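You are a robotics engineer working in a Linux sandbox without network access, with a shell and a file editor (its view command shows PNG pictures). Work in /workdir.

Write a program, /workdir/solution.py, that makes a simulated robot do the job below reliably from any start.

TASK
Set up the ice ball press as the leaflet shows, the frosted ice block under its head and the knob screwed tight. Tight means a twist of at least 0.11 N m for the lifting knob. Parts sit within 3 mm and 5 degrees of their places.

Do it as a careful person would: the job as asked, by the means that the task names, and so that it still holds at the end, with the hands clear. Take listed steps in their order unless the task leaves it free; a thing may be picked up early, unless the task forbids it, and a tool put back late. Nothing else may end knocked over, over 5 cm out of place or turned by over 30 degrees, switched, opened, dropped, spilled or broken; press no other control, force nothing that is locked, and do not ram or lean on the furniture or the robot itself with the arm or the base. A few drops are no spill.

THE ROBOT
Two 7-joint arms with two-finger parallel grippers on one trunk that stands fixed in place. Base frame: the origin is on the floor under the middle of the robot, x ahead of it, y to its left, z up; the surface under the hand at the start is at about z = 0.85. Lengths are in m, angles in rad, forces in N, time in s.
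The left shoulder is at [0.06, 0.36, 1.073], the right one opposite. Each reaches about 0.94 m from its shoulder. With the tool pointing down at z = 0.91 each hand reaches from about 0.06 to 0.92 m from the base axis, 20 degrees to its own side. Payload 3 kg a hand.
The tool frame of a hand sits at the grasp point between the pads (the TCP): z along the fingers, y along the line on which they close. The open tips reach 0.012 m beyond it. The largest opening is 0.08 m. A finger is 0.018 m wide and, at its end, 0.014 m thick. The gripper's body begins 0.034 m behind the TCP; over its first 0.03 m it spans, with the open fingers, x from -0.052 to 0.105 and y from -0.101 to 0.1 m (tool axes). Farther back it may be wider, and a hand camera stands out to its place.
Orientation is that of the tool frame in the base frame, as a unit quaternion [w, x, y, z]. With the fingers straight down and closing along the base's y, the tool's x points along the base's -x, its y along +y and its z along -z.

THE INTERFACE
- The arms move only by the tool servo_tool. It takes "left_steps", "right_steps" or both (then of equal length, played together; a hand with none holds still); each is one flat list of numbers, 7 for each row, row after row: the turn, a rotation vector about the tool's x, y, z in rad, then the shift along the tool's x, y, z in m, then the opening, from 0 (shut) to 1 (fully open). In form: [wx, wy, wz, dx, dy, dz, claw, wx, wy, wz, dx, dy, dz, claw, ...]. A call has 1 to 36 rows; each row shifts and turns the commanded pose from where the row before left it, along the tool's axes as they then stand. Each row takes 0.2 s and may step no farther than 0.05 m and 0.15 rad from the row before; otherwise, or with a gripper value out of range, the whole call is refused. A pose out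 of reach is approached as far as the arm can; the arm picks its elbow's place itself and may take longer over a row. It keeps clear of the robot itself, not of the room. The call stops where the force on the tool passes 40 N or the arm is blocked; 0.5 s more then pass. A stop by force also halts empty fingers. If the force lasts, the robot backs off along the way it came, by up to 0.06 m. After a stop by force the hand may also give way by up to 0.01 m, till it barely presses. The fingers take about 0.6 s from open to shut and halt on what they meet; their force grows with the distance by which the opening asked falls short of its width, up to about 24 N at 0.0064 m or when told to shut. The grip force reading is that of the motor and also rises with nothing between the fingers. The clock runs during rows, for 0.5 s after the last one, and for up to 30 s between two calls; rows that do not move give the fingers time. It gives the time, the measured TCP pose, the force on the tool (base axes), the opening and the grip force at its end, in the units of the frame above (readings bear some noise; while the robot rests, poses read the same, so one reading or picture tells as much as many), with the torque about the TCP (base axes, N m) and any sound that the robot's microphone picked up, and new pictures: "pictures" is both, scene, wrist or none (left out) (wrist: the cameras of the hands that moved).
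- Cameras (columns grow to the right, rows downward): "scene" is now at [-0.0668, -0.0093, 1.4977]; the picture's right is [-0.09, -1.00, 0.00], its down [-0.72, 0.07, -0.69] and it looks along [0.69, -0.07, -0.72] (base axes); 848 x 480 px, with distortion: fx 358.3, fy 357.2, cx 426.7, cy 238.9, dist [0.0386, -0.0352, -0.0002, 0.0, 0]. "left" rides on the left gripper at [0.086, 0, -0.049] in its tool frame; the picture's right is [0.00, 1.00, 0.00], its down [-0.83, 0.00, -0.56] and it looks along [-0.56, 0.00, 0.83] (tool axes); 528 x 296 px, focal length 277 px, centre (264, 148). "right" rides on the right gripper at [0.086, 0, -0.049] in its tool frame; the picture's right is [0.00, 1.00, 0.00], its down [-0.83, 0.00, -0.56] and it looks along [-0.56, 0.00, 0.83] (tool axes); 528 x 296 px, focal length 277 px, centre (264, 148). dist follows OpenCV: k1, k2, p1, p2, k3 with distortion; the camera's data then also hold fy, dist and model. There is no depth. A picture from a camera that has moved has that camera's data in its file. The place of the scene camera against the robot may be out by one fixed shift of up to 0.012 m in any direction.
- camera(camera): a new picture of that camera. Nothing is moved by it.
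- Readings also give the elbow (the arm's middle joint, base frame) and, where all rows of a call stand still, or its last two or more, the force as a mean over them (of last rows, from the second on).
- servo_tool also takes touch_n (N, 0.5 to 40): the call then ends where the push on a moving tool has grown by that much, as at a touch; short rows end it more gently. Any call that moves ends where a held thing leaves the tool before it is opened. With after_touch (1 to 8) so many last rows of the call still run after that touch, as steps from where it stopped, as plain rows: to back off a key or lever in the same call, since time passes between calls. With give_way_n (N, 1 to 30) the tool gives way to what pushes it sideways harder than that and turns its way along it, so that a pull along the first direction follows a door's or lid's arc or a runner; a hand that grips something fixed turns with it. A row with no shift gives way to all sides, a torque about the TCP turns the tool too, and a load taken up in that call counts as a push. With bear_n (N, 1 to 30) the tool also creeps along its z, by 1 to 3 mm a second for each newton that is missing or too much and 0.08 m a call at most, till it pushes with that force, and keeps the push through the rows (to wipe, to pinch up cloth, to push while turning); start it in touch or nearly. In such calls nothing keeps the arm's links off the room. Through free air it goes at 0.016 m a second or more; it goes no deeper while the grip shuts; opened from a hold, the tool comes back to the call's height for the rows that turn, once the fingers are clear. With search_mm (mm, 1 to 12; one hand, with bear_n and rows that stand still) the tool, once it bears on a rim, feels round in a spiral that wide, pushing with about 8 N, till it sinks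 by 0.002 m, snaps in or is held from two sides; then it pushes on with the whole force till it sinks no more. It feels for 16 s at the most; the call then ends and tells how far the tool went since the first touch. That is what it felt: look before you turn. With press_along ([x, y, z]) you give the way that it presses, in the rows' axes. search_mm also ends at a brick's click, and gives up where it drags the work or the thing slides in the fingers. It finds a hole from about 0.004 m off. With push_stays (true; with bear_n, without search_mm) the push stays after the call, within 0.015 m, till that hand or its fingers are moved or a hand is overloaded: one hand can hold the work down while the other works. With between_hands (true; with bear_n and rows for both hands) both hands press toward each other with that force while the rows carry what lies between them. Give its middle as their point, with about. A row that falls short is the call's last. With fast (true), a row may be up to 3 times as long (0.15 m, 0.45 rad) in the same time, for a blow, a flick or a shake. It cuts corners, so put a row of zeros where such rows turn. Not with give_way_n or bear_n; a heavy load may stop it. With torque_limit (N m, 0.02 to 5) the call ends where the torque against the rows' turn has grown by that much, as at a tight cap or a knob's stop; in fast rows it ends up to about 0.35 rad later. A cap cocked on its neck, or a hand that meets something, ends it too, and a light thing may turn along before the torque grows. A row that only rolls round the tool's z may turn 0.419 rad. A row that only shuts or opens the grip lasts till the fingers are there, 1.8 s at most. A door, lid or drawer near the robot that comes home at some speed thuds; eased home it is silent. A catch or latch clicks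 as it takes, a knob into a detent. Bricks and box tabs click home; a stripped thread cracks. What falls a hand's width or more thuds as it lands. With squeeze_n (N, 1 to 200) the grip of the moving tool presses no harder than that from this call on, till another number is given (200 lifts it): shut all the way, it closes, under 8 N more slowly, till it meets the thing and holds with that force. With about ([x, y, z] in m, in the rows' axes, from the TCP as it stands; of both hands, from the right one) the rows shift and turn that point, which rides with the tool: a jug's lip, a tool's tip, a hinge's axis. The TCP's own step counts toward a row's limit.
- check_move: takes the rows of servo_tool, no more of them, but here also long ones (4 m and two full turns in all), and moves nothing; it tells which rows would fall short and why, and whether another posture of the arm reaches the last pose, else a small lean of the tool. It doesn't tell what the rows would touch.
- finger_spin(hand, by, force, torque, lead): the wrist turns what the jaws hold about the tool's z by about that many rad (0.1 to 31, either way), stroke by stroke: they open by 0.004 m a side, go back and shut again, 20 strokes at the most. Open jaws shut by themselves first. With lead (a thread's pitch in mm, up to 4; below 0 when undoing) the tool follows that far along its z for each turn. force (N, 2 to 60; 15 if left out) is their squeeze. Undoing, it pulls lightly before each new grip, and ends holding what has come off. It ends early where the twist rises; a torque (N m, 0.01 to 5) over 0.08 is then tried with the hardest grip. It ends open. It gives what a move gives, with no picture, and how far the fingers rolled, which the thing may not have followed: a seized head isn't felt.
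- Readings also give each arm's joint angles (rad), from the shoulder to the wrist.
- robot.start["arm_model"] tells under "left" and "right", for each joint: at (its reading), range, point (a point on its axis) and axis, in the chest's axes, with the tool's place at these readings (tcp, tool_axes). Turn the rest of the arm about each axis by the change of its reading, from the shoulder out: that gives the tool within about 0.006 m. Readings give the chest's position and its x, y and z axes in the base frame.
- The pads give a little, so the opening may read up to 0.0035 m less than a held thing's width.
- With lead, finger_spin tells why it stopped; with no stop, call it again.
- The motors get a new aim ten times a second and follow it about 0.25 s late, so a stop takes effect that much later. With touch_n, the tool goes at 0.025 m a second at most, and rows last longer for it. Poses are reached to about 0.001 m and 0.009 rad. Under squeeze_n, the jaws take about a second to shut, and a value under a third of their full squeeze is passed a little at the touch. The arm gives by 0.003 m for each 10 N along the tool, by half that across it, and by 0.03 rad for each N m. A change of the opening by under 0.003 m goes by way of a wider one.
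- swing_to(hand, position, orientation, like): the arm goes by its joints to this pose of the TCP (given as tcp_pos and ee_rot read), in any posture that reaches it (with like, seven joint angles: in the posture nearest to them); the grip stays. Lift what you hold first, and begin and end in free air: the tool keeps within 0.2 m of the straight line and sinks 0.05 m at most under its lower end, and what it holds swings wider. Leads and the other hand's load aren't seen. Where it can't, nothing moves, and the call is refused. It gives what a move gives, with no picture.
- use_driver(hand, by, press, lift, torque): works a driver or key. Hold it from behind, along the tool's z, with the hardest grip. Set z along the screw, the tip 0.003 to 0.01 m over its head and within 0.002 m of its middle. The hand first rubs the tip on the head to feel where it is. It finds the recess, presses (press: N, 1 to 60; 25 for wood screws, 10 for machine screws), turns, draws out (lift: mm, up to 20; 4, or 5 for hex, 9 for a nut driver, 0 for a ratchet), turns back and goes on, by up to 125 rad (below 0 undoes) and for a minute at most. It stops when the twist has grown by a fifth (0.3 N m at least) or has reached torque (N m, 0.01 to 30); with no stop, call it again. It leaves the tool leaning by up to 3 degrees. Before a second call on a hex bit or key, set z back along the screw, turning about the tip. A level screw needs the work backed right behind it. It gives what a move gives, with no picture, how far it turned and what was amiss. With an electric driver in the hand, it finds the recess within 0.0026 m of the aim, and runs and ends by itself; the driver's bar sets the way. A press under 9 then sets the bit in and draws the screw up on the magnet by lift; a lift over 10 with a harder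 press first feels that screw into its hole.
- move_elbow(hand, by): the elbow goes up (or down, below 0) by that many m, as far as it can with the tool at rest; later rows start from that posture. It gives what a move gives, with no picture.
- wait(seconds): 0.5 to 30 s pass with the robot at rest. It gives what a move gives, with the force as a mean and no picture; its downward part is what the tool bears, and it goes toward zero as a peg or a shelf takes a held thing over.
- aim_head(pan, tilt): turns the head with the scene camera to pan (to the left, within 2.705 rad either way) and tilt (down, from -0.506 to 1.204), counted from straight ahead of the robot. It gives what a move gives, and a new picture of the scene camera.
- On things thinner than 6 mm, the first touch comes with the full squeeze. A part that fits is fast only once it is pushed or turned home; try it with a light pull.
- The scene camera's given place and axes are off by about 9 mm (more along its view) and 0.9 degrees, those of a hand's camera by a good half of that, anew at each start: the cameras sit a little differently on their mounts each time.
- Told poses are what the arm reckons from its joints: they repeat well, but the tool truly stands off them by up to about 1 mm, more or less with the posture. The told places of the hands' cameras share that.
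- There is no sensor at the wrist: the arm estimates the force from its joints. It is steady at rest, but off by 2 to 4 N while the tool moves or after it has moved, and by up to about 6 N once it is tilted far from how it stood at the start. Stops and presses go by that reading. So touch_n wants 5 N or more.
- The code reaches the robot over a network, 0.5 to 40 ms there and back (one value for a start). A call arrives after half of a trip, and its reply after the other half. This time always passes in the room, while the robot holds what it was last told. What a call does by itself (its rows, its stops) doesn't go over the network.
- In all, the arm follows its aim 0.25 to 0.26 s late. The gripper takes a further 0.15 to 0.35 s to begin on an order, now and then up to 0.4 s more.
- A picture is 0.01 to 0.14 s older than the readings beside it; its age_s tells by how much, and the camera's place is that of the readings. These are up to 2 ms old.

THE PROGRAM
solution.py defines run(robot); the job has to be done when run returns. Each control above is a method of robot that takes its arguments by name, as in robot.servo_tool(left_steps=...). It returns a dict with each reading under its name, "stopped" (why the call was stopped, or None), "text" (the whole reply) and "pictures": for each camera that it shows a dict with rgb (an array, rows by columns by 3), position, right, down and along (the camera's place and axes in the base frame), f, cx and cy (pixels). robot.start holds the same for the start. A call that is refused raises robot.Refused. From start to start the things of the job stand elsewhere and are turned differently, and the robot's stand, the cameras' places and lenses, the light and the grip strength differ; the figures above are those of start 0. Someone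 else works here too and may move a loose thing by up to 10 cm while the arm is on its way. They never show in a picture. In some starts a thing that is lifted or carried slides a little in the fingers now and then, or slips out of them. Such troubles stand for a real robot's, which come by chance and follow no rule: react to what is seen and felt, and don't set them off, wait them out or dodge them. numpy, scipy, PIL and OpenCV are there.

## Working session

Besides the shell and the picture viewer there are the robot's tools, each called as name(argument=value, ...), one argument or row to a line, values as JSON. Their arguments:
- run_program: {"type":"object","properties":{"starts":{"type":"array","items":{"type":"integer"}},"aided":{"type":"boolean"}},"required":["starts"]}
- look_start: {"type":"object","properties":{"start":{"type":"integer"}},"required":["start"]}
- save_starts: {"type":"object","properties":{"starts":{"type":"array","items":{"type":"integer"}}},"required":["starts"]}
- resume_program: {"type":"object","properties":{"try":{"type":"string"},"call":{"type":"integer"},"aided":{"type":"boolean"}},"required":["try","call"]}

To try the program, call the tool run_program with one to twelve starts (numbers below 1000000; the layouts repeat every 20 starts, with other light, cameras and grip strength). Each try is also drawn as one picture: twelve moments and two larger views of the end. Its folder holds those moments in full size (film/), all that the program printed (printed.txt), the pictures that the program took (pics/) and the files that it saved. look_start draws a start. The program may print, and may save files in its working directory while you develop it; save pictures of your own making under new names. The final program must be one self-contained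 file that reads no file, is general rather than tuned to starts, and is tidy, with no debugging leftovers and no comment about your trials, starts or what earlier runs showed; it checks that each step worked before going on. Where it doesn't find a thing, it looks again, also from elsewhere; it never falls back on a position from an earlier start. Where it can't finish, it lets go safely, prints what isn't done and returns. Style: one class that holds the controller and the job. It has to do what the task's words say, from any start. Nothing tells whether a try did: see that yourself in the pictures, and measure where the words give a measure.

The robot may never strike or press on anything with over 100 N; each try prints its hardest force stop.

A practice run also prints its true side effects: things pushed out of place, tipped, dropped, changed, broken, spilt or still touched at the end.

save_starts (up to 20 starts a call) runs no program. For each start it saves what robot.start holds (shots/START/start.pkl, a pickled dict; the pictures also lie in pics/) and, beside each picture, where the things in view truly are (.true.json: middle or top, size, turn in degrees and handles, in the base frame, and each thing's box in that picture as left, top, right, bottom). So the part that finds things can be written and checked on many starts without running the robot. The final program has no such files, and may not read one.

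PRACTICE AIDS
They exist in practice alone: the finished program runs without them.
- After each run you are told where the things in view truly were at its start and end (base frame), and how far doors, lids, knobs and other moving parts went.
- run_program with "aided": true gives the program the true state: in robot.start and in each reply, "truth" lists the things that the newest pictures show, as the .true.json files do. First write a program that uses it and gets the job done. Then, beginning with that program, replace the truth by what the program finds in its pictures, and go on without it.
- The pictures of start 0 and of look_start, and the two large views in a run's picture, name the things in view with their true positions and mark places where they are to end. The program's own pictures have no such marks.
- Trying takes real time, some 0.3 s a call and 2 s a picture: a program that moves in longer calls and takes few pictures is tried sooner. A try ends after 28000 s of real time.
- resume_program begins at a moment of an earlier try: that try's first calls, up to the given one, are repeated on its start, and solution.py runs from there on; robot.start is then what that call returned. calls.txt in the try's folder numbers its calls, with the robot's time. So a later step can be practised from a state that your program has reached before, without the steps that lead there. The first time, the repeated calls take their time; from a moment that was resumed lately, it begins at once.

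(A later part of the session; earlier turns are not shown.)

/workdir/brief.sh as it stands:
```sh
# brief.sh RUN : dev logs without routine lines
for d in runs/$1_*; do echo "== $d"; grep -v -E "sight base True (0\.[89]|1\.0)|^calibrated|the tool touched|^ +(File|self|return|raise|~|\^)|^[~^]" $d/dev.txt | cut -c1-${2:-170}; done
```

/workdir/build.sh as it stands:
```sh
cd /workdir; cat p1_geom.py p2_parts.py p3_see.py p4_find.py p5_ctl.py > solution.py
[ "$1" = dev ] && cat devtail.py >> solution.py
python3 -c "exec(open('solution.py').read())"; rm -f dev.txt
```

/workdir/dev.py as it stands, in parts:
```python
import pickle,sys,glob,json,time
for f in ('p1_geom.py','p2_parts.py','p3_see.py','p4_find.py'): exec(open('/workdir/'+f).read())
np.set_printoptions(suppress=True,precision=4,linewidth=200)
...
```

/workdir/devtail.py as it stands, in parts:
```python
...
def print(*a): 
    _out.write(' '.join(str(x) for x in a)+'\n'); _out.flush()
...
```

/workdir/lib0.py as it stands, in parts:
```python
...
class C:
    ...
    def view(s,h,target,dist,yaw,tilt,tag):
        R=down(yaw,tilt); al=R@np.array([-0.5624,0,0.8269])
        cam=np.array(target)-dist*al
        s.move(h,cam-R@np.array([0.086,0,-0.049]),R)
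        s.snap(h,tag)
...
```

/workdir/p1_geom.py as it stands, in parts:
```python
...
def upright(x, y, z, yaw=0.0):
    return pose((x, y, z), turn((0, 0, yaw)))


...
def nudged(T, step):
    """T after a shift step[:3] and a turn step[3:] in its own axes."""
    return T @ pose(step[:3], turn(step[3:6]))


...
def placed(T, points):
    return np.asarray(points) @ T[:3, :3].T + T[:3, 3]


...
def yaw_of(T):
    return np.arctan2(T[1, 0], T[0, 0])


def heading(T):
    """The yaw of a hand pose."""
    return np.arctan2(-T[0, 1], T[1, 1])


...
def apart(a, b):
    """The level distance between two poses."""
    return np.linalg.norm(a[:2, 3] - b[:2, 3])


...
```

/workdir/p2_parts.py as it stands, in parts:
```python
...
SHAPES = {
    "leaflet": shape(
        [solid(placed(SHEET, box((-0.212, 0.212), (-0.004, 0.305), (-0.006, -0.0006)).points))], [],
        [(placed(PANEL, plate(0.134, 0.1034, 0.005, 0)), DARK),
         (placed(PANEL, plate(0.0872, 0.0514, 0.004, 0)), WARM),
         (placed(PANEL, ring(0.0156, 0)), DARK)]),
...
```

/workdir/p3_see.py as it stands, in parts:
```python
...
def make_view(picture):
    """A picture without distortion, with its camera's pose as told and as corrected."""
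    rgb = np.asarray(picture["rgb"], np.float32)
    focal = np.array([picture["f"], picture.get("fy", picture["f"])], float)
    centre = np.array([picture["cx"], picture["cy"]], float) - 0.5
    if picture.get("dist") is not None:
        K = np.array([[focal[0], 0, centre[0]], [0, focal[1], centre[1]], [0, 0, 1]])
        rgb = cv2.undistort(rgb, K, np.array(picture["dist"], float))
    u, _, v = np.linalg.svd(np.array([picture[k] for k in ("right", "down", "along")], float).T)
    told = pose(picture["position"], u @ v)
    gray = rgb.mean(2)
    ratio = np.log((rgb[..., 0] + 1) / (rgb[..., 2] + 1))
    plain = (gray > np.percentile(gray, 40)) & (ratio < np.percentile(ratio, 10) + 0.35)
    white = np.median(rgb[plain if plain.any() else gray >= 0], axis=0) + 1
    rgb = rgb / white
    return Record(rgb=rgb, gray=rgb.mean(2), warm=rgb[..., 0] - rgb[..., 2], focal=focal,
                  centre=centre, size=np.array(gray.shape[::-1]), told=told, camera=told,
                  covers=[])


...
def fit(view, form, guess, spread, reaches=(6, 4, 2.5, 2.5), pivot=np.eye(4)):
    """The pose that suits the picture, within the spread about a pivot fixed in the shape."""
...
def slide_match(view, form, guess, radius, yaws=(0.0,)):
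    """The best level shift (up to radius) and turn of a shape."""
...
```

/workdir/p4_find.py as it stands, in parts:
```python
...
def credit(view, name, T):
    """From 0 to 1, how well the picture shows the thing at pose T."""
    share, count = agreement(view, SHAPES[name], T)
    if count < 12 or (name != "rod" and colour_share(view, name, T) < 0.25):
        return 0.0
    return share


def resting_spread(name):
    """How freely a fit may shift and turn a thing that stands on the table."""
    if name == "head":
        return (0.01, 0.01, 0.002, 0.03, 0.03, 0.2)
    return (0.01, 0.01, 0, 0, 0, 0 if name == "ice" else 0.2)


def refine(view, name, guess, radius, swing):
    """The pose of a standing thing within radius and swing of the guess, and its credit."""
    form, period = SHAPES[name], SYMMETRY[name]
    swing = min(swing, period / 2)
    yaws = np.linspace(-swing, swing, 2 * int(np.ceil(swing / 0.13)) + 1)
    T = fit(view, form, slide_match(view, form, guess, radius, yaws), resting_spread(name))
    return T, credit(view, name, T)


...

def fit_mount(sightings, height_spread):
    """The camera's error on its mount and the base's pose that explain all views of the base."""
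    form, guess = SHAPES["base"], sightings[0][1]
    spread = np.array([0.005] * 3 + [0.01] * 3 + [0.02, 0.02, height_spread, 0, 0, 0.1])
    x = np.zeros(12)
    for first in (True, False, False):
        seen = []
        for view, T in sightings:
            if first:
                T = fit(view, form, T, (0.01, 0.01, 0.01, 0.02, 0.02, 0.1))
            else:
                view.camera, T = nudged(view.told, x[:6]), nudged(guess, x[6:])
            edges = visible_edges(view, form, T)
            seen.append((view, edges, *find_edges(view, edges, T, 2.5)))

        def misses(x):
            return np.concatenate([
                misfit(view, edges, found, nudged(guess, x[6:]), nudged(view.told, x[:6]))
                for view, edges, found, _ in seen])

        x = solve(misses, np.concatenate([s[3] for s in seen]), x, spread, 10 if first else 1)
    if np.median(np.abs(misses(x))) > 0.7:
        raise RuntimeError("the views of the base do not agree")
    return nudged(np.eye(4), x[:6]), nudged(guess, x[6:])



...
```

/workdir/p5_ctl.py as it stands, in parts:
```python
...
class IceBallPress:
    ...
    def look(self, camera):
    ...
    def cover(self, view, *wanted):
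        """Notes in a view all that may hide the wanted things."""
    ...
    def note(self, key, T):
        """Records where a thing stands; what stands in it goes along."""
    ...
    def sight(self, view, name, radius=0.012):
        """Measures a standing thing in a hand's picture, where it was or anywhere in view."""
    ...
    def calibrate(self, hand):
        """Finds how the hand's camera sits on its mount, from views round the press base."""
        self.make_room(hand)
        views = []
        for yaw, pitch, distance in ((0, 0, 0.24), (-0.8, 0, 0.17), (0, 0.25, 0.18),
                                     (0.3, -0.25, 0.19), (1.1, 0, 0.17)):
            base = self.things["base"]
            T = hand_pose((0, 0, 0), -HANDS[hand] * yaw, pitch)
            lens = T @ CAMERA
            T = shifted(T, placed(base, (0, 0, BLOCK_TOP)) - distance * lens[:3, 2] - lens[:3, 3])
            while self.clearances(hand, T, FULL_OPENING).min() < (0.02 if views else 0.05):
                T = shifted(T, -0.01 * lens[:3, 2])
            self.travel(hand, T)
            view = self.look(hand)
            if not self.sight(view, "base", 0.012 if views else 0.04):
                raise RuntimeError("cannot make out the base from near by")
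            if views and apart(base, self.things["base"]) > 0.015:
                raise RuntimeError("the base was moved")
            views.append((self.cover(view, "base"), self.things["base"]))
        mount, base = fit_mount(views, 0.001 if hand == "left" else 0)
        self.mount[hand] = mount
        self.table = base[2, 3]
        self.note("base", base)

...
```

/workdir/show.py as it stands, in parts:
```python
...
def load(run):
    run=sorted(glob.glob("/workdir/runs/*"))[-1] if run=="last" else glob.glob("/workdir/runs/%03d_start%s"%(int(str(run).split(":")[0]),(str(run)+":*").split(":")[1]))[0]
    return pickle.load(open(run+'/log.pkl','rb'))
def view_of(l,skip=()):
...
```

run_program(
  starts=[6,7,8,9,10,11,12,13],
  aided=true,
)

```text
start 6: the program ran to its end; ended at 11 s after 7 calls; force stops 0; side effects: none; picture: runs/013_start6/film.png
truly, at the start (base frame, m): ice press base middle [0.518, -0.084, 0.878], turned -22.0 degrees; guide rod middle [0.596, 0.158, 0.913], turned -87.0 degrees; guide rod middle [0.656, 0.162, 0.913], turned -87.0 degrees; frosted ice block middle [0.462, 0.12, 0.872], turned -97.0 degrees; press head middle [0.535, -0.265, 0.876], turned 152.0 degrees; lifting knob middle [0.569, 0.057, 0.865], turned -119.0 degrees; rod holder middle [0.626, 0.16, 0.865], turned -87.0 degrees; mug middle [0.448, -0.5, 0.957], turned -120.0 degrees; kettle lid middle [0.709, -0.565, 1.125], turned to -0.0 degrees (shut 0.0, open 82.0); leaflet middle [0.768, -0.104, 0.983], turned -85.0 degrees; kettle middle [0.708, -0.593, 1.024], turned -90.0 degrees; kettle switch middle [0.611, -0.617, 0.948], turned to 0.0 degrees (shut 0.0, open 14.0); kettle base middle [0.708, -0.562, 0.921], turned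 -90.0 degrees
truly, at the end (base frame, m): ice press base middle [0.518, -0.084, 0.878], turned -22.0 degrees; guide rod middle [0.596, 0.158, 0.913], turned -87.0 degrees; guide rod middle [0.656, 0.162, 0.913], turned -87.0 degrees; frosted ice block middle [0.462, 0.12, 0.872], turned -97.0 degrees; press head middle [0.535, -0.265, 0.876], turned 152.0 degrees; lifting knob middle [0.569, 0.057, 0.865], turned -119.0 degrees; mug middle [0.448, -0.5, 0.957], turned -120.0 degrees; leaflet middle [0.768, -0.104, 0.983], turned -85.0 degrees; rod holder middle [0.626, 0.16, 0.865], turned -87.0 degrees; kettle switch middle [0.611, -0.617, 0.948], turned to 0.0 degrees (shut 0.0, open 14.0)
truly, parts that move: kettle lid turns from 0 (shut) to 82 (open) degrees: -0 at the start, -0 to -0 on the way, -0 at the end; kettle switch turns from 0 (shut) to 14 (open) degrees: 0 at the start, 0 to 0 on the way, 0 at the end
EXC ution.py", line 807, in calibrate
    raise RuntimeError("cannot make out the base from near by")
RuntimeError: cannot make out the base from near by

start 7: the program ran to its end; ended at 39 s after 26 calls; force stops 0; side effects: none; picture: runs/013_start7/film.png
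truly, at the start (base frame, m): ice press base middle [0.514, 0.076, 0.878], turned 148.0 degrees; guide rod middle [0.478, 0.245, 0.913], turned -96.0 degrees; guide rod middle [0.538, 0.239, 0.913], turned -96.0 degrees; frosted ice block middle [0.402, 0.224, 0.872], turned 168.0 degrees; press head middle [0.511, -0.16, 0.876], turned -118.0 degrees; lifting knob middle [0.582, -0.06, 0.865], turned 142.0 degrees; rod holder middle [0.508, 0.242, 0.865], turned -96.0 degrees; leaflet middle [0.749, 0.03, 0.983], turned -90.0 degrees; mug middle [0.398, -0.4, 0.957], turned -120.0 degrees; kettle lid middle [0.659, -0.465, 1.125], turned to -0.0 degrees (shut 0.0, open 82.0); kettle middle [0.658, -0.493, 1.024], turned -90.0 degrees; kettle base middle [0.658, -0.462, 0.921], turned -90.0 degrees
truly, at the end (base frame, m): ice press base middle [0.514, 0.076, 0.878], turned 148.0 degrees; guide rod middle [0.478, 0.245, 0.913], turned -96.0 degrees; guide rod middle [0.538, 0.239, 0.913], turned -96.0 degrees; frosted ice block middle [0.402, 0.224, 0.872], turned 168.0 degrees; press head middle [0.511, -0.16, 0.876], turned -118.0 degrees; lifting knob middle [0.582, -0.06, 0.865], turned 142.0 degrees; rod holder middle [0.508, 0.242, 0.865], turned -96.0 degrees; leaflet middle [0.749, 0.03, 0.983], turned -90.0 degrees
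truly, parts that move: kettle lid turns from 0 (shut) to 82 (open) degrees: -0 at the start, -0 to -0 on the way, -0 at the end; kettle switch turns from 0 (shut) to 14 (open) degrees: 0 at the start, 0 to 0 on the way, 0 at the end
EXC ution.py", line 807, in calibrate
    raise RuntimeError("cannot make out the base from near by")
RuntimeError: cannot make out the base from near by

start 8: the program ran to its end; ended at 27 s after 19 calls; force stops 0; side effects: none; picture: runs/013_start8/film.png
truly, at the start (base frame, m): ice press base middle [0.567, 0.003, 0.878], turned -177.0 degrees; guide rod middle [0.466, 0.221, 0.913], turned -92.0 degrees; guide rod middle [0.526, 0.219, 0.913], turned -92.0 degrees; frosted ice block middle [0.494, 0.143, 0.872], turned -50.0 degrees; press head middle [0.409, 0.007, 0.876], turned 127.0 degrees; lifting knob middle [0.511, -0.109, 0.865], turned 26.0 degrees; kettle lid middle [0.709, -0.415, 1.125], turned to -0.0 degrees (shut 0.0, open 82.0); rod holder middle [0.496, 0.22, 0.865], turned -92.0 degrees; leaflet middle [0.796, 0.061, 0.983], turned -90.0 degrees; kettle middle [0.708, -0.443, 1.024], turned -90.0 degrees; mug middle [0.448, -0.35, 0.957], turned -120.0 degrees; kettle base middle [0.708, -0.412, 0.921], turned -90.0 degrees; kettle switch middle [0.612, -0.467, 0.948], turned to 0.0 degrees (shut 0.0, open 14.0)
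truly, at the end (base frame, m): ice press base middle [0.567, 0.003, 0.878], turned -177.0 degrees; guide rod middle [0.466, 0.221, 0.913], turned -92.0 degrees; guide rod middle [0.526, 0.219, 0.913], turned -92.0 degrees; frosted ice block middle [0.494, 0.143, 0.872], turned -50.0 degrees; press head middle [0.409, 0.007, 0.876], turned 127.0 degrees; lifting knob middle [0.511, -0.109, 0.865], turned 26.0 degrees; mug middle [0.448, -0.35, 0.957], turned -120.0 degrees; leaflet middle [0.796, 0.061, 0.983], turned -90.0 degrees; rod holder middle [0.496, 0.22, 0.865], turned -92.0 degrees; kettle lid middle [0.709, -0.415, 1.125], turned to -0.0 degrees (shut 0.0, open 82.0); kettle switch middle [0.612, -0.467, 0.948], turned to 0.0 degrees (shut 0.0, open 14.0); kettle middle [0.708, -0.443, 1.024], turned -90.0 degrees; mug middle [0.488, -0.65, 0.957], turned -70.0 degrees; kettle base middle [0.708, -0.412, 0.921], turned -90.0 degrees
truly, parts that move: kettle lid turns from 0 (shut) to 82 (open) degrees: -0 at the start, -0 to -0 on the way, -0 at the end; kettle switch turns from 0 (shut) to 14 (open) degrees: 0 at the start, 0 to 0 on the way, 0 at the end
EXC ution.py", line 807, in calibrate
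    raise RuntimeError("cannot make out the base from near by")
RuntimeError: cannot make out the base from near by

start 9: the program ran to its end; ended at 9 s after 7 calls; force stops 0; side effects: none; picture: runs/013_start9/film.png
truly, at the start (base frame, m): ice press base middle [0.516, 0.06, 0.878], turned 83.0 degrees; guide rod middle [0.437, 0.225, 0.913], turned -75.0 degrees; guide rod middle [0.495, 0.241, 0.913], turned -75.0 degrees; frosted ice block middle [0.398, 0.046, 0.872], turned -107.0 degrees; press head middle [0.507, -0.116, 0.876], turned -57.0 degrees; lifting knob middle [0.404, -0.066, 0.865], turned 169.0 degrees; kettle lid middle [0.659, -0.465, 1.125], turned to -0.0 degrees (shut 0.0, open 82.0); kettle middle [0.658, -0.493, 1.024], turned -90.0 degrees; kettle base middle [0.658, -0.462, 0.921], turned -90.0 degrees; mug middle [0.398, -0.4, 0.957], turned -120.0 degrees; leaflet middle [0.715, 0.027, 0.983], turned -91.0 degrees; kettle switch middle [0.562, -0.517, 0.948], turned to 0.0 degrees (shut 0.0, open 14.0); rod holder middle [0.466, 0.233, 0.865], turned -75.0 degrees
truly, at the end (base frame, m): ice press base middle [0.516, 0.06, 0.878], turned 83.0 degrees; guide rod middle [0.437, 0.225, 0.913], turned -75.0 degrees; guide rod middle [0.495, 0.241, 0.913], turned -75.0 degrees; frosted ice block middle [0.398, 0.046, 0.872], turned -107.0 degrees; press head middle [0.507, -0.116, 0.876], turned -57.0 degrees; lifting knob middle [0.404, -0.066, 0.865], turned 169.0 degrees; mug middle [0.398, -0.4, 0.957], turned -120.0 degrees; rod holder middle [0.466, 0.233, 0.865], turned -75.0 degrees; leaflet middle [0.715, 0.027, 0.983], turned -91.0 degrees; kettle switch middle [0.562, -0.517, 0.948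], turned to 0.0 degrees (shut 0.0, open 14.0); kettle middle [0.658, -0.493, 1.024], turned -90.0 degrees; kettle base middle [0.658, -0.462, 0.921], turned -90.0 degrees; mug middle [0.438, -0.7, 0.957], turned -70.0 degrees
truly, parts that move: kettle lid turns from 0 (shut) to 82 (open) degrees: -0 at the start, -0 to -0 on the way, -0 at the end; kettle switch turns from 0 (shut) to 14 (open) degrees: 0 at the start, 0 to 0 on the way, 0 at the end
EXC ution.py", line 807, in calibrate
    raise RuntimeError("cannot make out the base from near by")
RuntimeError: cannot make out the base from near by

start 10: the program ran to its end; ended at 10 s after 7 calls; force stops 0; side effects: none; picture: runs/013_start10/film.png
truly, at the start (base frame, m): ice press base middle [0.65, 0.071, 0.878], turned -6.0 degrees; guide rod middle [0.58, 0.294, 0.913], turned -94.0 degrees; guide rod middle [0.64, 0.29, 0.913], turned -94.0 degrees; frosted ice block middle [0.592, -0.134, 0.872], turned 75.0 degrees; press head middle [0.71, -0.093, 0.876], turned 0.0 degrees; lifting knob middle [0.581, -0.048, 0.865], turned 75.0 degrees; mug middle [0.548, -0.35, 0.957], turned -120.0 degrees; kettle lid middle [0.809, -0.415, 1.125], turned to -0.0 degrees (shut 0.0, open 82.0); rod holder middle [0.61, 0.292, 0.865], turned -94.0 degrees; leaflet middle [0.891, 0.059, 0.983], turned -86.0 degrees; kettle middle [0.808, -0.443, 1.024], turned -90.0 degrees; kettle switch middle [0.712, -0.467, 0.948], turned to 0.0 degrees (shut 0.0, open 14.0); kettle base middle [0.808, -0.412, 0.921], turned -90.0 degrees
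truly, at the end (base frame, m): ice press base middle [0.65, 0.071, 0.878], turned -6.0 degrees; guide rod middle [0.58, 0.294, 0.913], turned -94.0 degrees; guide rod middle [0.64, 0.29, 0.913], turned -94.0 degrees; frosted ice block middle [0.592, -0.134, 0.872], turned 75.0 degrees; press head middle [0.71, -0.093, 0.876], turned 0.0 degrees; lifting knob middle [0.581, -0.048, 0.865], turned 75.0 degrees; mug middle [0.548, -0.35, 0.957], turned -120.0 degrees; rod holder middle [0.61, 0.292, 0.865], turned -94.0 degrees; leaflet middle [0.891, 0.059, 0.983], turned -86.0 degrees; kettle switch middle [0.712, -0.467, 0.948], turned to 0.0 degrees (shut 0.0, open 14.0); mug middle [0.588, -0.65, 0.957], turned -70.0 degrees; kettle lid middle [0.809, -0.415, 1.125], turned to -0.0 degrees (shut 0.0, open 82.0)
truly, parts that move: kettle lid turns from 0 (shut) to 82 (open) degrees: -0 at the start, -0 to -0 on the way, -0 at the end; kettle switch turns from 0 (shut) to 14 (open) degrees: 0 at the start, 0 to 0 on the way, 0 at the end
EXC ution.py", line 807, in calibrate
    raise RuntimeError("cannot make out the base from near by")
RuntimeError: cannot make out the base from near by

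start 11: the program ran to its end; ended at 15 s after 10 calls; force stops 0; side effects: none; picture: runs/013_start11/film.png
truly, at the start (base frame, m): ice press base middle [0.488, -0.034, 0.878], turned -77.0 degrees; guide rod middle [0.526, 0.152, 0.913], turned -83.0 degrees; guide rod middle [0.586, 0.159, 0.913], turned -83.0 degrees; frosted ice block middle [0.409, 0.134, 0.872], turned -153.0 degrees; press head middle [0.547, -0.241, 0.876], turned -147.0 degrees; lifting knob middle [0.424, -0.208, 0.865], turned 127.0 degrees; leaflet middle [0.731, -0.104, 0.983], turned -87.0 degrees; kettle lid middle [0.659, -0.565, 1.125], turned to -0.0 degrees (shut 0.0, open 82.0); rod holder middle [0.556, 0.156, 0.865], turned -83.0 degrees; mug middle [0.398, -0.5, 0.957], turned -120.0 degrees; kettle middle [0.658, -0.593, 1.024], turned -90.0 degrees; kettle base middle [0.658, -0.562, 0.921], turned -90.0 degrees; kettle switch middle [0.562, -0.617, 0.948], turned to 0.0 degrees (shut 0.0, open 14.0)
truly, at the end (base frame, m): ice press base middle [0.488, -0.034, 0.878], turned -77.0 degrees; guide rod middle [0.526, 0.152, 0.913], turned -83.0 degrees; guide rod middle [0.586, 0.159, 0.913], turned -83.0 degrees; frosted ice block middle [0.409, 0.134, 0.872], turned -153.0 degrees; press head middle [0.547, -0.241, 0.876], turned -147.0 degrees; lifting knob middle [0.424, -0.208, 0.865], turned 127.0 degrees; rod holder middle [0.556, 0.156, 0.865], turned -83.0 degrees; leaflet middle [0.731, -0.104, 0.983], turned -87.0 degrees; mug middle [0.398, -0.5, 0.957], turned -120.0 degrees; kettle switch middle [0.562, -0.617, 0.948], turned to 0.0 degrees (shut 0.0, open 14.0); kettle middle [0.658, -0.593, 1.024], turned -90.0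 degrees; kettle base middle [0.658, -0.562, 0.921], turned -90.0 degrees
truly, parts that move: kettle lid turns from 0 (shut) to 82 (open) degrees: -0 at the start, -0 to -0 on the way, -0 at the end; kettle switch turns from 0 (shut) to 14 (open) degrees: 0 at the start, 0 to 0 on the way, 0 at the end
EXC after(self,r,*a); return r
  File "solution.py", line 809, in calibrate
    raise RuntimeError("the base was moved")
RuntimeError: the base was moved

start 12: the program ran to its end; ended at 10 s after 7 calls; force stops 0; side effects: none; picture: runs/013_start12/film.png
truly, at the start (base frame, m): ice press base middle [0.581, 0.027, 0.878], turned -137.0 degrees; guide rod middle [0.557, 0.199, 0.913], turned -101.0 degrees; guide rod middle [0.616, 0.187, 0.913], turned -101.0 degrees; frosted ice block middle [0.423, 0.182, 0.872], turned 169.0 degrees; press head middle [0.609, -0.185, 0.876], turned 41.0 degrees; lifting knob middle [0.485, -0.223, 0.865], turned -179.0 degrees; kettle lid middle [0.709, -0.515, 1.125], turned to -0.0 degrees (shut 0.0, open 82.0); rod holder middle [0.587, 0.193, 0.865], turned -101.0 degrees; kettle middle [0.708, -0.543, 1.024], turned -90.0 degrees; mug middle [0.448, -0.45, 0.957], turned -120.0 degrees; kettle base middle [0.708, -0.512, 0.921], turned -90.0 degrees; kettle switch middle [0.611, -0.567, 0.948], turned to 0.0 degrees (shut 0.0, open 14.0); leaflet middle [0.799, -0.02, 0.983], turned -90.0 degrees
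truly, at the end (base frame, m): ice press base middle [0.581, 0.027, 0.878], turned -137.0 degrees; guide rod middle [0.557, 0.199, 0.913], turned -101.0 degrees; guide rod middle [0.616, 0.187, 0.913], turned -101.0 degrees; frosted ice block middle [0.423, 0.182, 0.872], turned 169.0 degrees; press head middle [0.609, -0.185, 0.876], turned 41.0 degrees; lifting knob middle [0.485, -0.223, 0.865], turned -179.0 degrees; mug middle [0.448, -0.45, 0.957], turned -120.0 degrees; rod holder middle [0.587, 0.193, 0.865], turned -101.0 degrees; leaflet middle [0.799, -0.02, 0.983], turned -90.0 degrees; kettle lid middle [0.709, -0.515, 1.125], turned to -0.0 degrees (shut 0.0, open 82.0); kettle switch middle [0.611, -0.567, 0.948], turned to 0.0 degrees (shut 0.0, open 14.0); kettle middle [0.708, -0.543, 1.024], turned -90.0 degrees
truly, parts that move: kettle lid turns from 0 (shut) to 82 (open) degrees: -0 at the start, -0 to -0 on the way, -0 at the end; kettle switch turns from 0 (shut) to 14 (open) degrees: 0 at the start, 0 to 0 on the way, 0 at the end
EXC ution.py", line 807, in calibrate
    raise RuntimeError("cannot make out the base from near by")
RuntimeError: cannot make out the base from near by

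start 13: the program ran to its end; ended at 10 s after 7 calls; force stops 0; side effects: none; picture: runs/013_start13/film.png
truly, at the start (base frame, m): ice press base middle [0.46, 0.016, 0.878], turned 177.0 degrees; guide rod middle [0.482, 0.142, 0.913], turned -74.0 degrees; guide rod middle [0.54, 0.158, 0.913], turned -74.0 degrees; frosted ice block middle [0.423, 0.238, 0.872], turned 57.0 degrees; press head middle [0.56, -0.123, 0.876], turned -96.0 degrees; lifting knob middle [0.451, -0.115, 0.865], turned 93.0 degrees; kettle lid middle [0.659, -0.465, 1.125], turned to -0.0 degrees (shut 0.0, open 82.0); kettle middle [0.658, -0.493, 1.024], turned -90.0 degrees; leaflet middle [0.723, 0.076, 0.983], turned -88.0 degrees; rod holder middle [0.511, 0.15, 0.865], turned -74.0 degrees; kettle base middle [0.658, -0.462, 0.921], turned -90.0 degrees; mug middle [0.398, -0.4, 0.957], turned -120.0 degrees; kettle switch middle [0.562, -0.517, 0.948], turned to 0.0 degrees (shut 0.0, open 14.0)
truly, at the end (base frame, m): ice press base middle [0.46, 0.016, 0.878], turned 177.0 degrees; guide rod middle [0.482, 0.142, 0.913], turned -74.0 degrees; guide rod middle [0.54, 0.158, 0.913], turned -74.0 degrees; frosted ice block middle [0.423, 0.238, 0.872], turned 57.0 degrees; press head middle [0.56, -0.123, 0.876], turned -96.0 degrees; lifting knob middle [0.451, -0.115, 0.865], turned 93.0 degrees; mug middle [0.398, -0.4, 0.957], turned -120.0 degrees; rod holder middle [0.511, 0.15, 0.865], turned -74.0 degrees; kettle switch middle [0.562, -0.517, 0.948], turned to 0.0 degrees (shut 0.0, open 14.0); leaflet middle [0.723, 0.076, 0.983], turned -88.0 degrees; kettle middle [0.658, -0.493, 1.024], turned -90.0 degrees; kettle base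 middle [0.658, -0.462, 0.921], turned -90.0 degrees; mug middle [0.438, -0.7, 0.957], turned -70.0 degrees
truly, parts that move: kettle lid turns from 0 (shut) to 82 (open) degrees: -0 at the start, -0 to -0 on the way, -0 at the end; kettle switch turns from 0 (shut) to 14 (open) degrees: 0 at the start, 0 to 0 on the way, 0 at the end
EXC ution.py", line 807, in calibrate
    raise RuntimeError("cannot make out the base from near by")
RuntimeError: cannot make out the base from near by
```

```bash
cd /workdir && python3 - <<'E'
s=open('p4_find.py').read()
s=s.replace('''def resting_spread(name):
    """How freely a fit may shift and turn a thing that stands on the table."""
    if name == "head":
''','''def resting_spread(view, name):
    """How freely a fit may shift and turn a thing that stands on the table."""
    if view.rough:
        return (0.01, 0.01, 0.01, 0.01, 0.01, 0.2)
    if name == "head":
''')
s=s.replace('''    T = fit(view, form, slide_match(view, form, guess, radius, yaws), resting_spread(name))
''','''    T = fit(view, form, slide_match(view, form, guess, radius, yaws), resting_spread(view, name),
            (10, 6, 4, 2.5, 2.5) if view.rough else (6, 4, 2.5, 2.5))
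''')
s=s.replace('''    form, guess = SHAPES["base"], sightings[0][1]
''','''    form, guess = SHAPES["base"], levelled(sightings[0][1], table)
''').replace("def fit_mount(sightings, height_spread):","def fit_mount(sightings, table, height_spread):")
s=s.replace('''            if first:
                T = fit(view, form, T, (0.01, 0.01, 0.01, 0.02, 0.02, 0.1))
            else:
''','''            if not first:
''')
open('p4_find.py','w').write(s)
s=open('p1_geom.py').read()
s=s.replace('''def heading(T):''','''def levelled(T, z):
    return upright(T[0, 3], T[1, 3], z, yaw_of(T))


def heading(T):''')
open('p1_geom.py','w').write(s)
s=open('p3_see.py').read()
s=s.replace("covers=[])","covers=[], rough=False)")
open('p3_see.py','w').write(s)
s=open('p5_ctl.py').read()
s=s.replace('''            view = self.look(hand)
            if not self.sight(view, "base", 0.012 if views else 0.04):
                raise RuntimeError("cannot make out the base from near by")
            if views and apart(base, self.things["base"]) > 0.015:
                raise RuntimeError("the base was moved")
            views.append((self.cover(view, "base"), self.things["base"]))
''','''            view = self.look(hand)
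            view.rough = True
            if not self.sight(view, "base", 0.02 if views else 0.04):
                raise RuntimeError("cannot make out the base from near by")
            views.append((self.cover(view, "base"), self.things["base"]))
            self.note("base", levelled(self.things["base"], self.table))
''').replace('fit_mount(views, 0.001 if','fit_mount(views, self.table, 0.001 if')
open('p5_ctl.py','w').write(s)
E
cat > t10.py <<'E'
exec(open('/workdir/show.py').read())
for d in sorted(glob.glob('runs/01[23]_*')):
    L=pickle.load(open(d+'/log.pkl','rb')); out=[]; table=.85
    for hand in ('left','right'):
        views=[]
        for l in [l for l in L[:11] if l['hand']==hand][:5]:
            v=view_of(l,['base']); v.rough=True; v.camera=v.told
            T,sc=refine(v,'base',levelled(l['things']['base'],.85),.02 if views else .04,.15); out.append('%.2f'%sc); views.append((v,T))
            tr=[t for t in l['truth'] if t['name']=='ice press base'][0]['centre']
        if len(views)==5:
            m,b=fit_mount(views,table,.001 if hand=='left' else 0); table=b[2,3]
            out.append(str((m[:3,3]*1000).round(1))+' err '+str(((placed(b,(0,0,.028))-tr)*1000).round(1)))
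    print(d[5:],' '.join(out))
E
python3 t10.py
```

```text
012_start0 0.98 0.99 0.88 0.95 0.97 [1.7 4.6 0.7] err [-0.7 -0.6  0.2] 0.99 0.96 0.98 0.97 0.97 [6.  6.4 3.6] err [-0.3  0.3  0.2]
012_start1 0.96 0.98 0.98 0.95 0.93 [-1.4 -1.6 -0.8] err [-0.3  0.5 -0.1] 0.99 0.93 0.98 0.96 0.99 [2.  1.9 8.2] err [-0.9 -0.1 -0.1]
012_start2 0.98 0.99 0.97 0.92 0.96 [-1.2  1.7 -3.5] err [ 0.3 -0.6  0.3] 0.98 0.97 0.98 0.95 0.99 [ 5.7  3.1 -8.6] err [-0.2  0.1  0.3]
012_start3 0.99 0.99 0.98 0.98 0.96 [ 3.1 -1.1  6.1] err [-0.2 -0.3  0.2] 0.98 0.97 0.98 0.94 0.99 [-6.2  0.3 -4.6] err [ 0.1 -0.6  0.2]
012_start4 0.99 0.96 0.99 0.97 0.94 [ 0.5  2.8 -4. ] err [ 0.4  0.6 -0.4] 0.98 0.96 0.97 0.99 0.90 [-6.7  6.5  3.8] err [ 0.1  0.3 -0.4]
012_start5 0.98 0.99 0.95 0.99 0.99 [-4.3  1.4 -0.2] err [ 0.2 -0.5  0.2] 0.97 0.96 0.98 0.99 0.99 [1.4 4.  0.7] err [ 0.3 -0.4  0.2]
013_start10 0.98
013_start11 0.97 1.00
013_start12 0.94
013_start13 0.98
013_start6 0.99
013_start7 0.99 0.99 0.98 0.96 0.97 [-2.9  6.1  1.1] err [-0.6 -0.1 -0.7] 0.91 0.96
013_start8 0.99 0.98 0.99 0.93 0.96 [ 0.5 -3.7  1.6] err [-0.9 -0.4 -0.3]
013_start9 0.98
```

```bash
cd /workdir && python3 - <<'E'
s=open('p4_find.py').read()
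s=s.replace('''    if np.median(np.abs(misses(x))) > 0.7:
''','''    if min(credit(view, "base", nudged(guess, x[6:])) for view, _ in sightings) < 0.7:
''')
open('p4_find.py','w').write(s)
E
python3 t10.py | head -3; sh build.sh dev
```

```text
012_start0 0.98 0.99 0.88 0.95 0.97 [1.7 4.6 0.7] err [-0.7 -0.6  0.2] 0.99 0.96 0.98 0.97 0.97 [6.  6.4 3.6] err [-0.3  0.3  0.2]
012_start1 0.96 0.98 0.98 0.95 0.93 [-1.4 -1.6 -0.8] err [-0.3  0.5 -0.1] 0.99 0.93 0.98 0.96 0.99 [2.  1.9 8.2] err [-0.9 -0.1 -0.1]
012_start2 0.98 0.99 0.97 0.92 0.96 [-1.2  1.7 -3.5] err [ 0.3 -0.6  0.3] 0.98 0.97 0.98 0.95 0.99 [ 5.7  3.1 -8.6] err [-0.2  0.1  0.3]
```

run_program(
  starts=[6,7,8,9,10],
  aided=true,
)

```text
start 6: the program ran to its end; ended at 427 s after 192 calls; force stops 0; side effects: none; picture: runs/014_start6/film.png
truly, at the start (base frame, m): ice press base middle [0.518, -0.084, 0.878], turned -22.0 degrees; guide rod middle [0.596, 0.158, 0.913], turned -87.0 degrees; guide rod middle [0.656, 0.162, 0.913], turned -87.0 degrees; frosted ice block middle [0.462, 0.12, 0.872], turned -97.0 degrees; press head middle [0.535, -0.265, 0.876], turned 152.0 degrees; lifting knob middle [0.569, 0.057, 0.865], turned -119.0 degrees; rod holder middle [0.626, 0.16, 0.865], turned -87.0 degrees; mug middle [0.448, -0.5, 0.957], turned -120.0 degrees; kettle lid middle [0.709, -0.565, 1.125], turned to -0.0 degrees (shut 0.0, open 82.0); leaflet middle [0.768, -0.104, 0.983], turned -85.0 degrees; kettle middle [0.708, -0.593, 1.024], turned -90.0 degrees; kettle switch middle [0.611, -0.617, 0.948], turned to 0.0 degrees (shut 0.0, open 14.0); kettle base middle [0.708, -0.562, 0.921], turned -90.0 degrees
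truly, at the end (base frame, m): ice press base middle [0.518, -0.084, 0.878], turned -22.0 degrees; guide rod middle [0.551, -0.098, 0.937], turned 169.0 degrees; guide rod middle [0.484, -0.071, 0.937], turned 170.0 degrees; frosted ice block middle [0.517, -0.084, 0.925], turned -103.0 degrees; press head middle [0.517, -0.084, 0.97], turned 157.0 degrees; lifting knob middle [0.517, -0.084, 1.001], turned 111.0 degrees; mug middle [0.448, -0.5, 0.957], turned -120.0 degrees; rod holder middle [0.626, 0.16, 0.865], turned -87.0 degrees; kettle switch middle [0.611, -0.617, 0.948], turned to 0.0 degrees (shut 0.0, open 14.0)
truly, parts that move: kettle lid turns from 0 (shut) to 82 (open) degrees: -0 at the start, -0 to -0 on the way, -0 at the end; kettle switch turns from 0 (shut) to 14 (open) degrees: 0 at the start, 0 to 0 on the way, 0 at the end

start 7: the program ran to its end; ended at 100 s after 75 calls; force stops 0; side effects: none; picture: runs/014_start7/film.png
truly, at the start (base frame, m): ice press base middle [0.514, 0.076, 0.878], turned 148.0 degrees; guide rod middle [0.478, 0.245, 0.913], turned -96.0 degrees; guide rod middle [0.538, 0.239, 0.913], turned -96.0 degrees; frosted ice block middle [0.402, 0.224, 0.872], turned 168.0 degrees; press head middle [0.511, -0.16, 0.876], turned -118.0 degrees; lifting knob middle [0.582, -0.06, 0.865], turned 142.0 degrees; rod holder middle [0.508, 0.242, 0.865], turned -96.0 degrees; leaflet middle [0.749, 0.03, 0.983], turned -90.0 degrees; mug middle [0.398, -0.4, 0.957], turned -120.0 degrees; kettle lid middle [0.659, -0.465, 1.125], turned to -0.0 degrees (shut 0.0, open 82.0); kettle middle [0.658, -0.493, 1.024], turned -90.0 degrees; kettle base middle [0.658, -0.462, 0.921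], turned -90.0 degrees
truly, at the end (base frame, m): ice press base middle [0.514, 0.076, 0.878], turned 148.0 degrees; guide rod middle [0.478, 0.246, 0.913], turned -99.0 degrees; guide rod middle [0.544, 0.057, 0.937], turned 162.0 degrees; frosted ice block middle [0.402, 0.224, 0.872], turned 168.0 degrees; press head middle [0.511, -0.16, 0.876], turned -118.0 degrees; lifting knob middle [0.582, -0.06, 0.865], turned 142.0 degrees; rod holder middle [0.508, 0.242, 0.865], turned -96.0 degrees; mug middle [0.398, -0.4, 0.957], turned -120.0 degrees; kettle switch middle [0.561, -0.517, 0.948], turned to 0.0 degrees (shut 0.0, open 14.0); leaflet middle [0.749, 0.03, 0.983], turned -90.0 degrees; kettle middle [0.658, -0.493, 1.024], turned -90.0 degrees; kettle base middle [0.658, -0.462, 0.921], turned -90.0 degrees; mug middle [0.438, -0.7, 0.957], turned -70.0 degrees
truly, parts that move: kettle lid turns from 0 (shut) to 82 (open) degrees: -0 at the start, -0 to -0 on the way, -0 at the end; kettle switch turns from 0 (shut) to 14 (open) degrees: 0 at the start, 0 to 0 on the way, 0 at the end
EXC                                         ~~^^^^^^^
  File "solution.py", line 1036, in recover
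    raise SystemError("rod lost")
SystemError: rod lost

start 8: the program ran to its end; ended at 66 s after 49 calls; force stops 0; side effects: none; picture: runs/014_start8/film.png
truly, at the start (base frame, m): ice press base middle [0.567, 0.003, 0.878], turned -177.0 degrees; guide rod middle [0.466, 0.221, 0.913], turned -92.0 degrees; guide rod middle [0.526, 0.219, 0.913], turned -92.0 degrees; frosted ice block middle [0.494, 0.143, 0.872], turned -50.0 degrees; press head middle [0.409, 0.007, 0.876], turned 127.0 degrees; lifting knob middle [0.511, -0.109, 0.865], turned 26.0 degrees; kettle lid middle [0.709, -0.415, 1.125], turned to -0.0 degrees (shut 0.0, open 82.0); rod holder middle [0.496, 0.22, 0.865], turned -92.0 degrees; leaflet middle [0.796, 0.061, 0.983], turned -90.0 degrees; kettle middle [0.708, -0.443, 1.024], turned -90.0 degrees; mug middle [0.448, -0.35, 0.957], turned -120.0 degrees; kettle base middle [0.708, -0.412, 0.921], turned -90.0 degrees; kettle switch middle [0.612, -0.467, 0.948], turned to 0.0 degrees (shut 0.0, open 14.0)
truly, at the end (base frame, m): ice press base middle [0.567, 0.003, 0.878], turned -177.0 degrees; guide rod middle [0.467, 0.221, 0.913], turned -104.0 degrees; guide rod middle [0.526, 0.219, 0.913], turned -92.0 degrees; frosted ice block middle [0.494, 0.143, 0.872], turned -50.0 degrees; press head middle [0.409, 0.007, 0.876], turned 127.0 degrees; lifting knob middle [0.511, -0.109, 0.865], turned 26.0 degrees; rod holder middle [0.496, 0.22, 0.865], turned -92.0 degrees; mug middle [0.448, -0.35, 0.957], turned -120.0 degrees; kettle lid middle [0.709, -0.415, 1.125], turned to -0.0 degrees (shut 0.0, open 82.0); kettle switch middle [0.612, -0.467, 0.948], turned to 0.0 degrees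 (shut 0.0, open 14.0); leaflet middle [0.796, 0.061, 0.983], turned -90.0 degrees; kettle middle [0.708, -0.443, 1.024], turned -90.0 degrees; mug middle [0.488, -0.65, 0.957], turned -70.0 degrees; kettle base middle [0.708, -0.412, 0.921], turned -90.0 degrees
truly, parts that move: kettle lid turns from 0 (shut) to 82 (open) degrees: -0 at the start, -0 to -0 on the way, -0 at the end; kettle switch turns from 0 (shut) to 14 (open) degrees: 0 at the start, 0 to 0 on the way, 0 at the end
EXC                                         ~~^^^^^^^
  File "solution.py", line 1036, in recover
    raise SystemError("rod lost")
SystemError: rod lost

start 9: the program ran to its end; ended at 452 s after 221 calls; force stops 0; side effects: none; picture: runs/014_start9/film.png
truly, at the start (base frame, m): ice press base middle [0.516, 0.06, 0.878], turned 83.0 degrees; guide rod middle [0.437, 0.225, 0.913], turned -75.0 degrees; guide rod middle [0.495, 0.241, 0.913], turned -75.0 degrees; frosted ice block middle [0.398, 0.046, 0.872], turned -107.0 degrees; press head middle [0.507, -0.116, 0.876], turned -57.0 degrees; lifting knob middle [0.404, -0.066, 0.865], turned 169.0 degrees; kettle lid middle [0.659, -0.465, 1.125], turned to -0.0 degrees (shut 0.0, open 82.0); kettle middle [0.658, -0.493, 1.024], turned -90.0 degrees; kettle base middle [0.658, -0.462, 0.921], turned -90.0 degrees; mug middle [0.398, -0.4, 0.957], turned -120.0 degrees; leaflet middle [0.715, 0.027, 0.983], turned -91.0 degrees; kettle switch middle [0.562, -0.517, 0.948], turned to 0.0 degrees (shut 0.0, open 14.0); rod holder middle [0.466, 0.233, 0.865], turned -75.0 degrees
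truly, at the end (base frame, m): ice press base middle [0.516, 0.06, 0.878], turned 83.0 degrees; guide rod middle [0.511, 0.024, 0.937], turned -64.0 degrees; guide rod middle [0.521, 0.095, 0.937], turned -64.0 degrees; frosted ice block middle [0.516, 0.06, 0.925], turned 164.0 degrees; press head middle [0.516, 0.059, 0.97], turned -100.0 degrees; lifting knob middle [0.516, 0.059, 1.001], turned 155.0 degrees; mug middle [0.398, -0.4, 0.957], turned -120.0 degrees; rod holder middle [0.466, 0.233, 0.865], turned -75.0 degrees; kettle switch middle [0.562, -0.517, 0.948], turned to 0.0 degrees (shut 0.0, open 14.0); kettle middle [0.658, -0.493, 1.024], turned -90.0 degrees; kettle base middle [0.658, -0.462, 0.921], turned -90.0 degrees; mug middle [0.438, -0.7, 0.957], turned -70.0 degrees
truly, parts that move: kettle lid turns from 0 (shut) to 82 (open) degrees: -0 at the start, -0 to -0 on the way, -0 at the end; kettle switch turns from 0 (shut) to 14 (open) degrees: 0 at the start, 0 to 0 on the way, 0 at the end

start 10: the program ran to its end; ended at 439 s after 204 calls; force stops 0; side effects: none; picture: runs/014_start10/film.png
truly, at the start (base frame, m): ice press base middle [0.65, 0.071, 0.878], turned -6.0 degrees; guide rod middle [0.58, 0.294, 0.913], turned -94.0 degrees; guide rod middle [0.64, 0.29, 0.913], turned -94.0 degrees; frosted ice block middle [0.592, -0.134, 0.872], turned 75.0 degrees; press head middle [0.71, -0.093, 0.876], turned 0.0 degrees; lifting knob middle [0.581, -0.048, 0.865], turned 75.0 degrees; mug middle [0.548, -0.35, 0.957], turned -120.0 degrees; kettle lid middle [0.809, -0.415, 1.125], turned to -0.0 degrees (shut 0.0, open 82.0); rod holder middle [0.61, 0.292, 0.865], turned -94.0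 degrees; leaflet middle [0.891, 0.059, 0.983], turned -86.0 degrees; kettle middle [0.808, -0.443, 1.024], turned -90.0 degrees; kettle switch middle [0.712, -0.467, 0.948], turned to 0.0 degrees (shut 0.0, open 14.0); kettle base middle [0.808, -0.412, 0.921], turned -90.0 degrees
truly, at the end (base frame, m): ice press base middle [0.65, 0.071, 0.878], turned -6.0 degrees; guide rod middle [0.615, 0.074, 0.937], turned -176.0 degrees; guide rod middle [0.686, 0.066, 0.937], turned -174.0 degrees; frosted ice block middle [0.65, 0.071, 0.925], turned 28.0 degrees; press head middle [0.651, 0.07, 0.97], turned -8.0 degrees; lifting knob middle [0.651, 0.07, 1.001], turned 97.0 degrees; mug middle [0.548, -0.35, 0.957], turned -120.0 degrees; rod holder middle [0.61, 0.292, 0.865], turned -94.0 degrees; kettle switch middle [0.712, -0.467, 0.948], turned to 0.0 degrees (shut 0.0, open 14.0); mug middle [0.588, -0.65, 0.957], turned -70.0 degrees; kettle lid middle [0.809, -0.415, 1.125], turned to -0.0 degrees (shut 0.0, open 82.0)
truly, parts that move: kettle lid turns from 0 (shut) to 82 (open) degrees: -0 at the start, -0 to -0 on the way, -0 at the end; kettle switch turns from 0 (shut) to 14 (open) degrees: 0 at the start, 0 to 0 on the way, 0 at the end
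```

```bash
cd /workdir && sed -i 's/sight base True (0\\.\[89\]|1\\.0)/sight (base|holder|ice|head|knob) True (0\\.[89]|1\\.0)|^None|twist at the wrist/' brief.sh && sh brief.sh 014 130
```

```text
== runs/014_start10
   merit 1.0 1.0 other 1.0 0.99 foot moved [-0.6 -0.1 -0. ]
#13 l gauge rod 1 1.00  err [-0.3, -0.1, -0.5] 0.0 tilt 0.4/0 true in tool [-0.3, 0.2, 38.6] tilt 0
rod 1 height -0.1
rod 1 confirm 0.94 [-0.1 -0.5 -1.4] [ 0.1  0.1 -0. ]
   merit 1.0 0.98 other 1.0 0.98 foot moved [-0.6 -0.2 -0. ]
#17 l gauge rod 2 0.98  err [-0.7, -0.3, -0.1] 0.0 tilt 0.5/0 true in tool [-0.2, 0.5, 38.7] tilt 0
rod 2 height -0.1
rod 2 confirm 0.9 [-0.1 -0.5 -1.6] [0.1 0.1 0. ]
   merit 0.0 0.93 other 0.0 0.97 foot moved [-0.2 -0.1 -0. ]
#22 r gauge ice 0.90  err [0.9, -0.9, 0.3] 0.0 tilt 0.1/0 true in tool [0.8, 0.8, 24.0] tilt 0
ice height 0.0
ice confirm 0.89 [-0.4  0.9  0.7] [0. 0. 0.]
   merit 1.0 0.76 other 1.0 0.86 foot moved [ 0.3 -0.2 -0. ]
#26 r gauge head 0.76  err [1.1, -1.3, -0.1] 0.4 tilt 0.1/1 true in tool [1.2, 1.0, 7.6] tilt 1
head height 0.5
head confirm 1.0 [0.2 0.2 0.2] [ 0.  -0.2 -0.4]
   merit 1.0 1.0 other 1.0 1.0 foot moved [ 0.5 -0.2  0. ]
#30 r gauge knob 1.00  err [0.6, -0.9, -0.7] -14.9 tilt 0.1/0 true in tool [0.0, 0.5, 9.3] tilt 0
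knob height 7.7
knob confirm 0.97 [ 0.8 -0.2 -0.4] [ 0.1  0.2 -3.9]
head confirm 0.96 [1.4 0.7 0.3] [-0.1  0.7 -2.6]
head confirm 0.99 [ 1.8 -0.2  0.3] [-0.2  0.4 -2.2]
head confirm 1.0 [ 1.7 -0.3  0.3] [-0.1  0.3 -2. ]
== runs/014_start6
   merit 1.0 1.0 other 1.0 1.0 foot moved [-0.4  0.2  0. ]
#14 l gauge rod 1 1.00  err [-0.2, -0.6, 0.8] 0.0 tilt 0.4/0 true in tool [0.8, 0.1, 39.6] tilt 0
rod 1 height -0.1
rod 1 confirm 0.98 [-0.1 -0.3 -1.5] [ 0.1 -0.1  0. ]
   merit 0.87 0.9 other 0.87 0.9 foot moved [-0.6  0.1 -0. ]
#18 l gauge rod 2 0.90  err [-0.5, 0.2, 0.3] 0.0 tilt 0.4/0 true in tool [-0.3, 0.6, 39.0] tilt 0
rod 2 height 0.2
rod 2 confirm 0.9 [-0.  -0.2 -1.2] [ 0.1 -0.1 -0. ]
   merit 0.0 0.87 other 0.0 0.9 foot moved [-0.3 -0.3 -0. ]
#23 l gauge ice 0.73  err [0.2, 0.1, -0.2] 0.0 tilt 0.2/1 true in tool [0.4, -0.1, 24.0] tilt 1
ice height -0.2
ice confirm 0.86 [-0.9 -0.2  0.8] [ 0.1 -0.1 -0. ]
   merit 1.0 0.77 other 0.92 0.76 foot moved [-0.2 -0.1  0. ]
#28 r gauge head 0.77  err [0.7, -0.2, 0.4] 0.3 tilt 0.4/0 true in tool [-0.1, -0.2, 8.0] tilt 0
head height -0.1
head confirm 1.0 [-0.4  0.3 -0.2] [-0.  -0.1  0.1]
   merit 1.0 1.0 other 1.0 1.0 foot moved [-0.3 -0.   0. ]
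#32 l gauge knob 1.00  err [-0.0, 0.8, 0.6] -14.3 tilt 0.2/0 true in tool [-1.1, 0.2, 11.0] tilt 0
knob height 11.2
   merit 1.0 1.0 other 1.0 1.0 foot moved [-0. -0.  0.]
#33 l gauge knob 1.00  err [-0.3, 0.9, -0.2] -14.3 tilt 0.2/0 true in tool [-1.1, 0.6, 10.2] tilt 0
knob height 7.8
knob confirm 0.91 [-0.3 -0.  -0.2] [ 0.  -0.1 -0.6]
head confirm 0.98 [-0.7 -0.1  0.1] [ 0.1  0.3 -1.8]
== runs/014_start7
   merit 1.0 0.96 other 1.0 0.99 foot moved [-1.  -0.2 -0. ]
#13 l gauge rod 1 0.96  err [-0.4, 0.4, -0.4] 0.0 tilt 0.7/0 true in tool [-1.0, 0.4, 38.9] tilt 0
rod 1 height -0.0
rod 1 confirm 0.84 [ 0.  -0.6 -1.8] [ 0.2 -0.1  0. ]
the rod 2 slipped out of the fingers
RECOVER rod 2 [([0.478, 0.246, 0.913], 0), ([0.544, 0.057, 0.937], 0)]
 exception occurred:

Traceback (most recent call last):
SystemError: rod lost

== runs/014_start8
the rod 1 slipped out of the fingers
RECOVER rod 1 [([0.467, 0.221, 0.913], 0), ([0.526, 0.219, 0.913], 0)]
 exception occurred:

Traceback (most recent call last):
SystemError: rod lost

== runs/014_start9
   merit 0.93 0.91 other 0.93 0.91 foot moved [-0.5  0.3  0. ]
#13 l gauge rod 1 0.91  err [1.1, 0.7, 0.6] 0.0 tilt 0.4/0 true in tool [1.2, -0.6, 40.4] tilt 0
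rod 1 height 0.0
rod 1 confirm 0.94 [-0.2  0.4 -0.9] [-0.1  0.3  0. ]
   merit 0.8 0.89 other 0.87 0.93 foot moved [-0.5  0.4  0. ]
#17 l gauge rod 2 0.89  err [0.4, -0.2, 0.0] 0.0 tilt 0.6/0 true in tool [0.7, 0.4, 40.0] tilt 0
rod 2 height 22.4
   merit 0.6 0.9 other 0.47 0.9 foot moved [-0.2  0.1 -0. ]
#18 l gauge rod 2 0.90  err [0.9, 0.8, 2.3] 0.0 tilt 0.3/0 true in tool [1.0, -0.6, 40.7] tilt 0
rod 2 height 1.7
rod 2 confirm 0.92 [-0.8  0.2 -0.7] [-0.   0.7 -0. ]
  [108 servo_tool t=129.8] ['stopped in row 8 (left hand): the held thing left the tool; the commanded pose is now the measured on
the ice slipped out of the fingers
RECOVER ice [([0.392, 0.025, 0.872], 0)]
   merit 0.0 0.96 other 0.0 0.96 foot moved [ 0.1  0.2 -0. ]
#26 l gauge ice 0.95  err [-0.4, -0.9, 0.9] 0.0 tilt 0.1/0 true in tool [1.4, 0.3, 23.5] tilt 0
ice height 0.2
ice confirm 0.74 [-0.7 -0.3  0.6] [-0.1 -0.1  0. ]
   merit 0.95 0.83 other 0.84 0.93 foot moved [-0.2  0.3  0. ]
#30 l gauge head 0.83  err [0.5, -0.7, 0.7] -0.0 tilt 0.0/0 true in tool [0.5, -0.3, 8.8] tilt 0
head height -0.2
head confirm 0.99 [-0.4  0.5 -0.4] [0.1 0.  0.1]
   merit 0.98 1.0 other 1.0 0.85 foot moved [-0.5 -0.1  0. ]
#34 r gauge knob 1.00  err [0.9, 0.1, 1.1] 15.0 tilt 0.3/0 true in tool [-0.2, -0.3, 12.0] tilt 0
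knob height 7.7
knob confirm 0.95 [ 0.6 -0.4 -1.8] [ 0.   0.2 -0. ]
#36 r sight base False 0.00 err [0.9, -0.7, 0.7] -0.3 tilt 0.0/0
head confirm 0.95 [ 0.5 -0.4  0. ] [-0.3 -0.  -2.8]
#37 r sight base False 0.00 err [0.9, -0.7, 0.7] -0.3 tilt 0.0/0
head confirm 0.99 [0.5 0.3 0.1] [-0.4 -0.4 -2.2]
#38 r sight base False 0.00 err [0.9, -0.7, 0.7] -0.3 tilt 0.0/0
head confirm 0.98 [ 0.3 -0.4 -0.1] [-0.2 -0.  -1.8]
```

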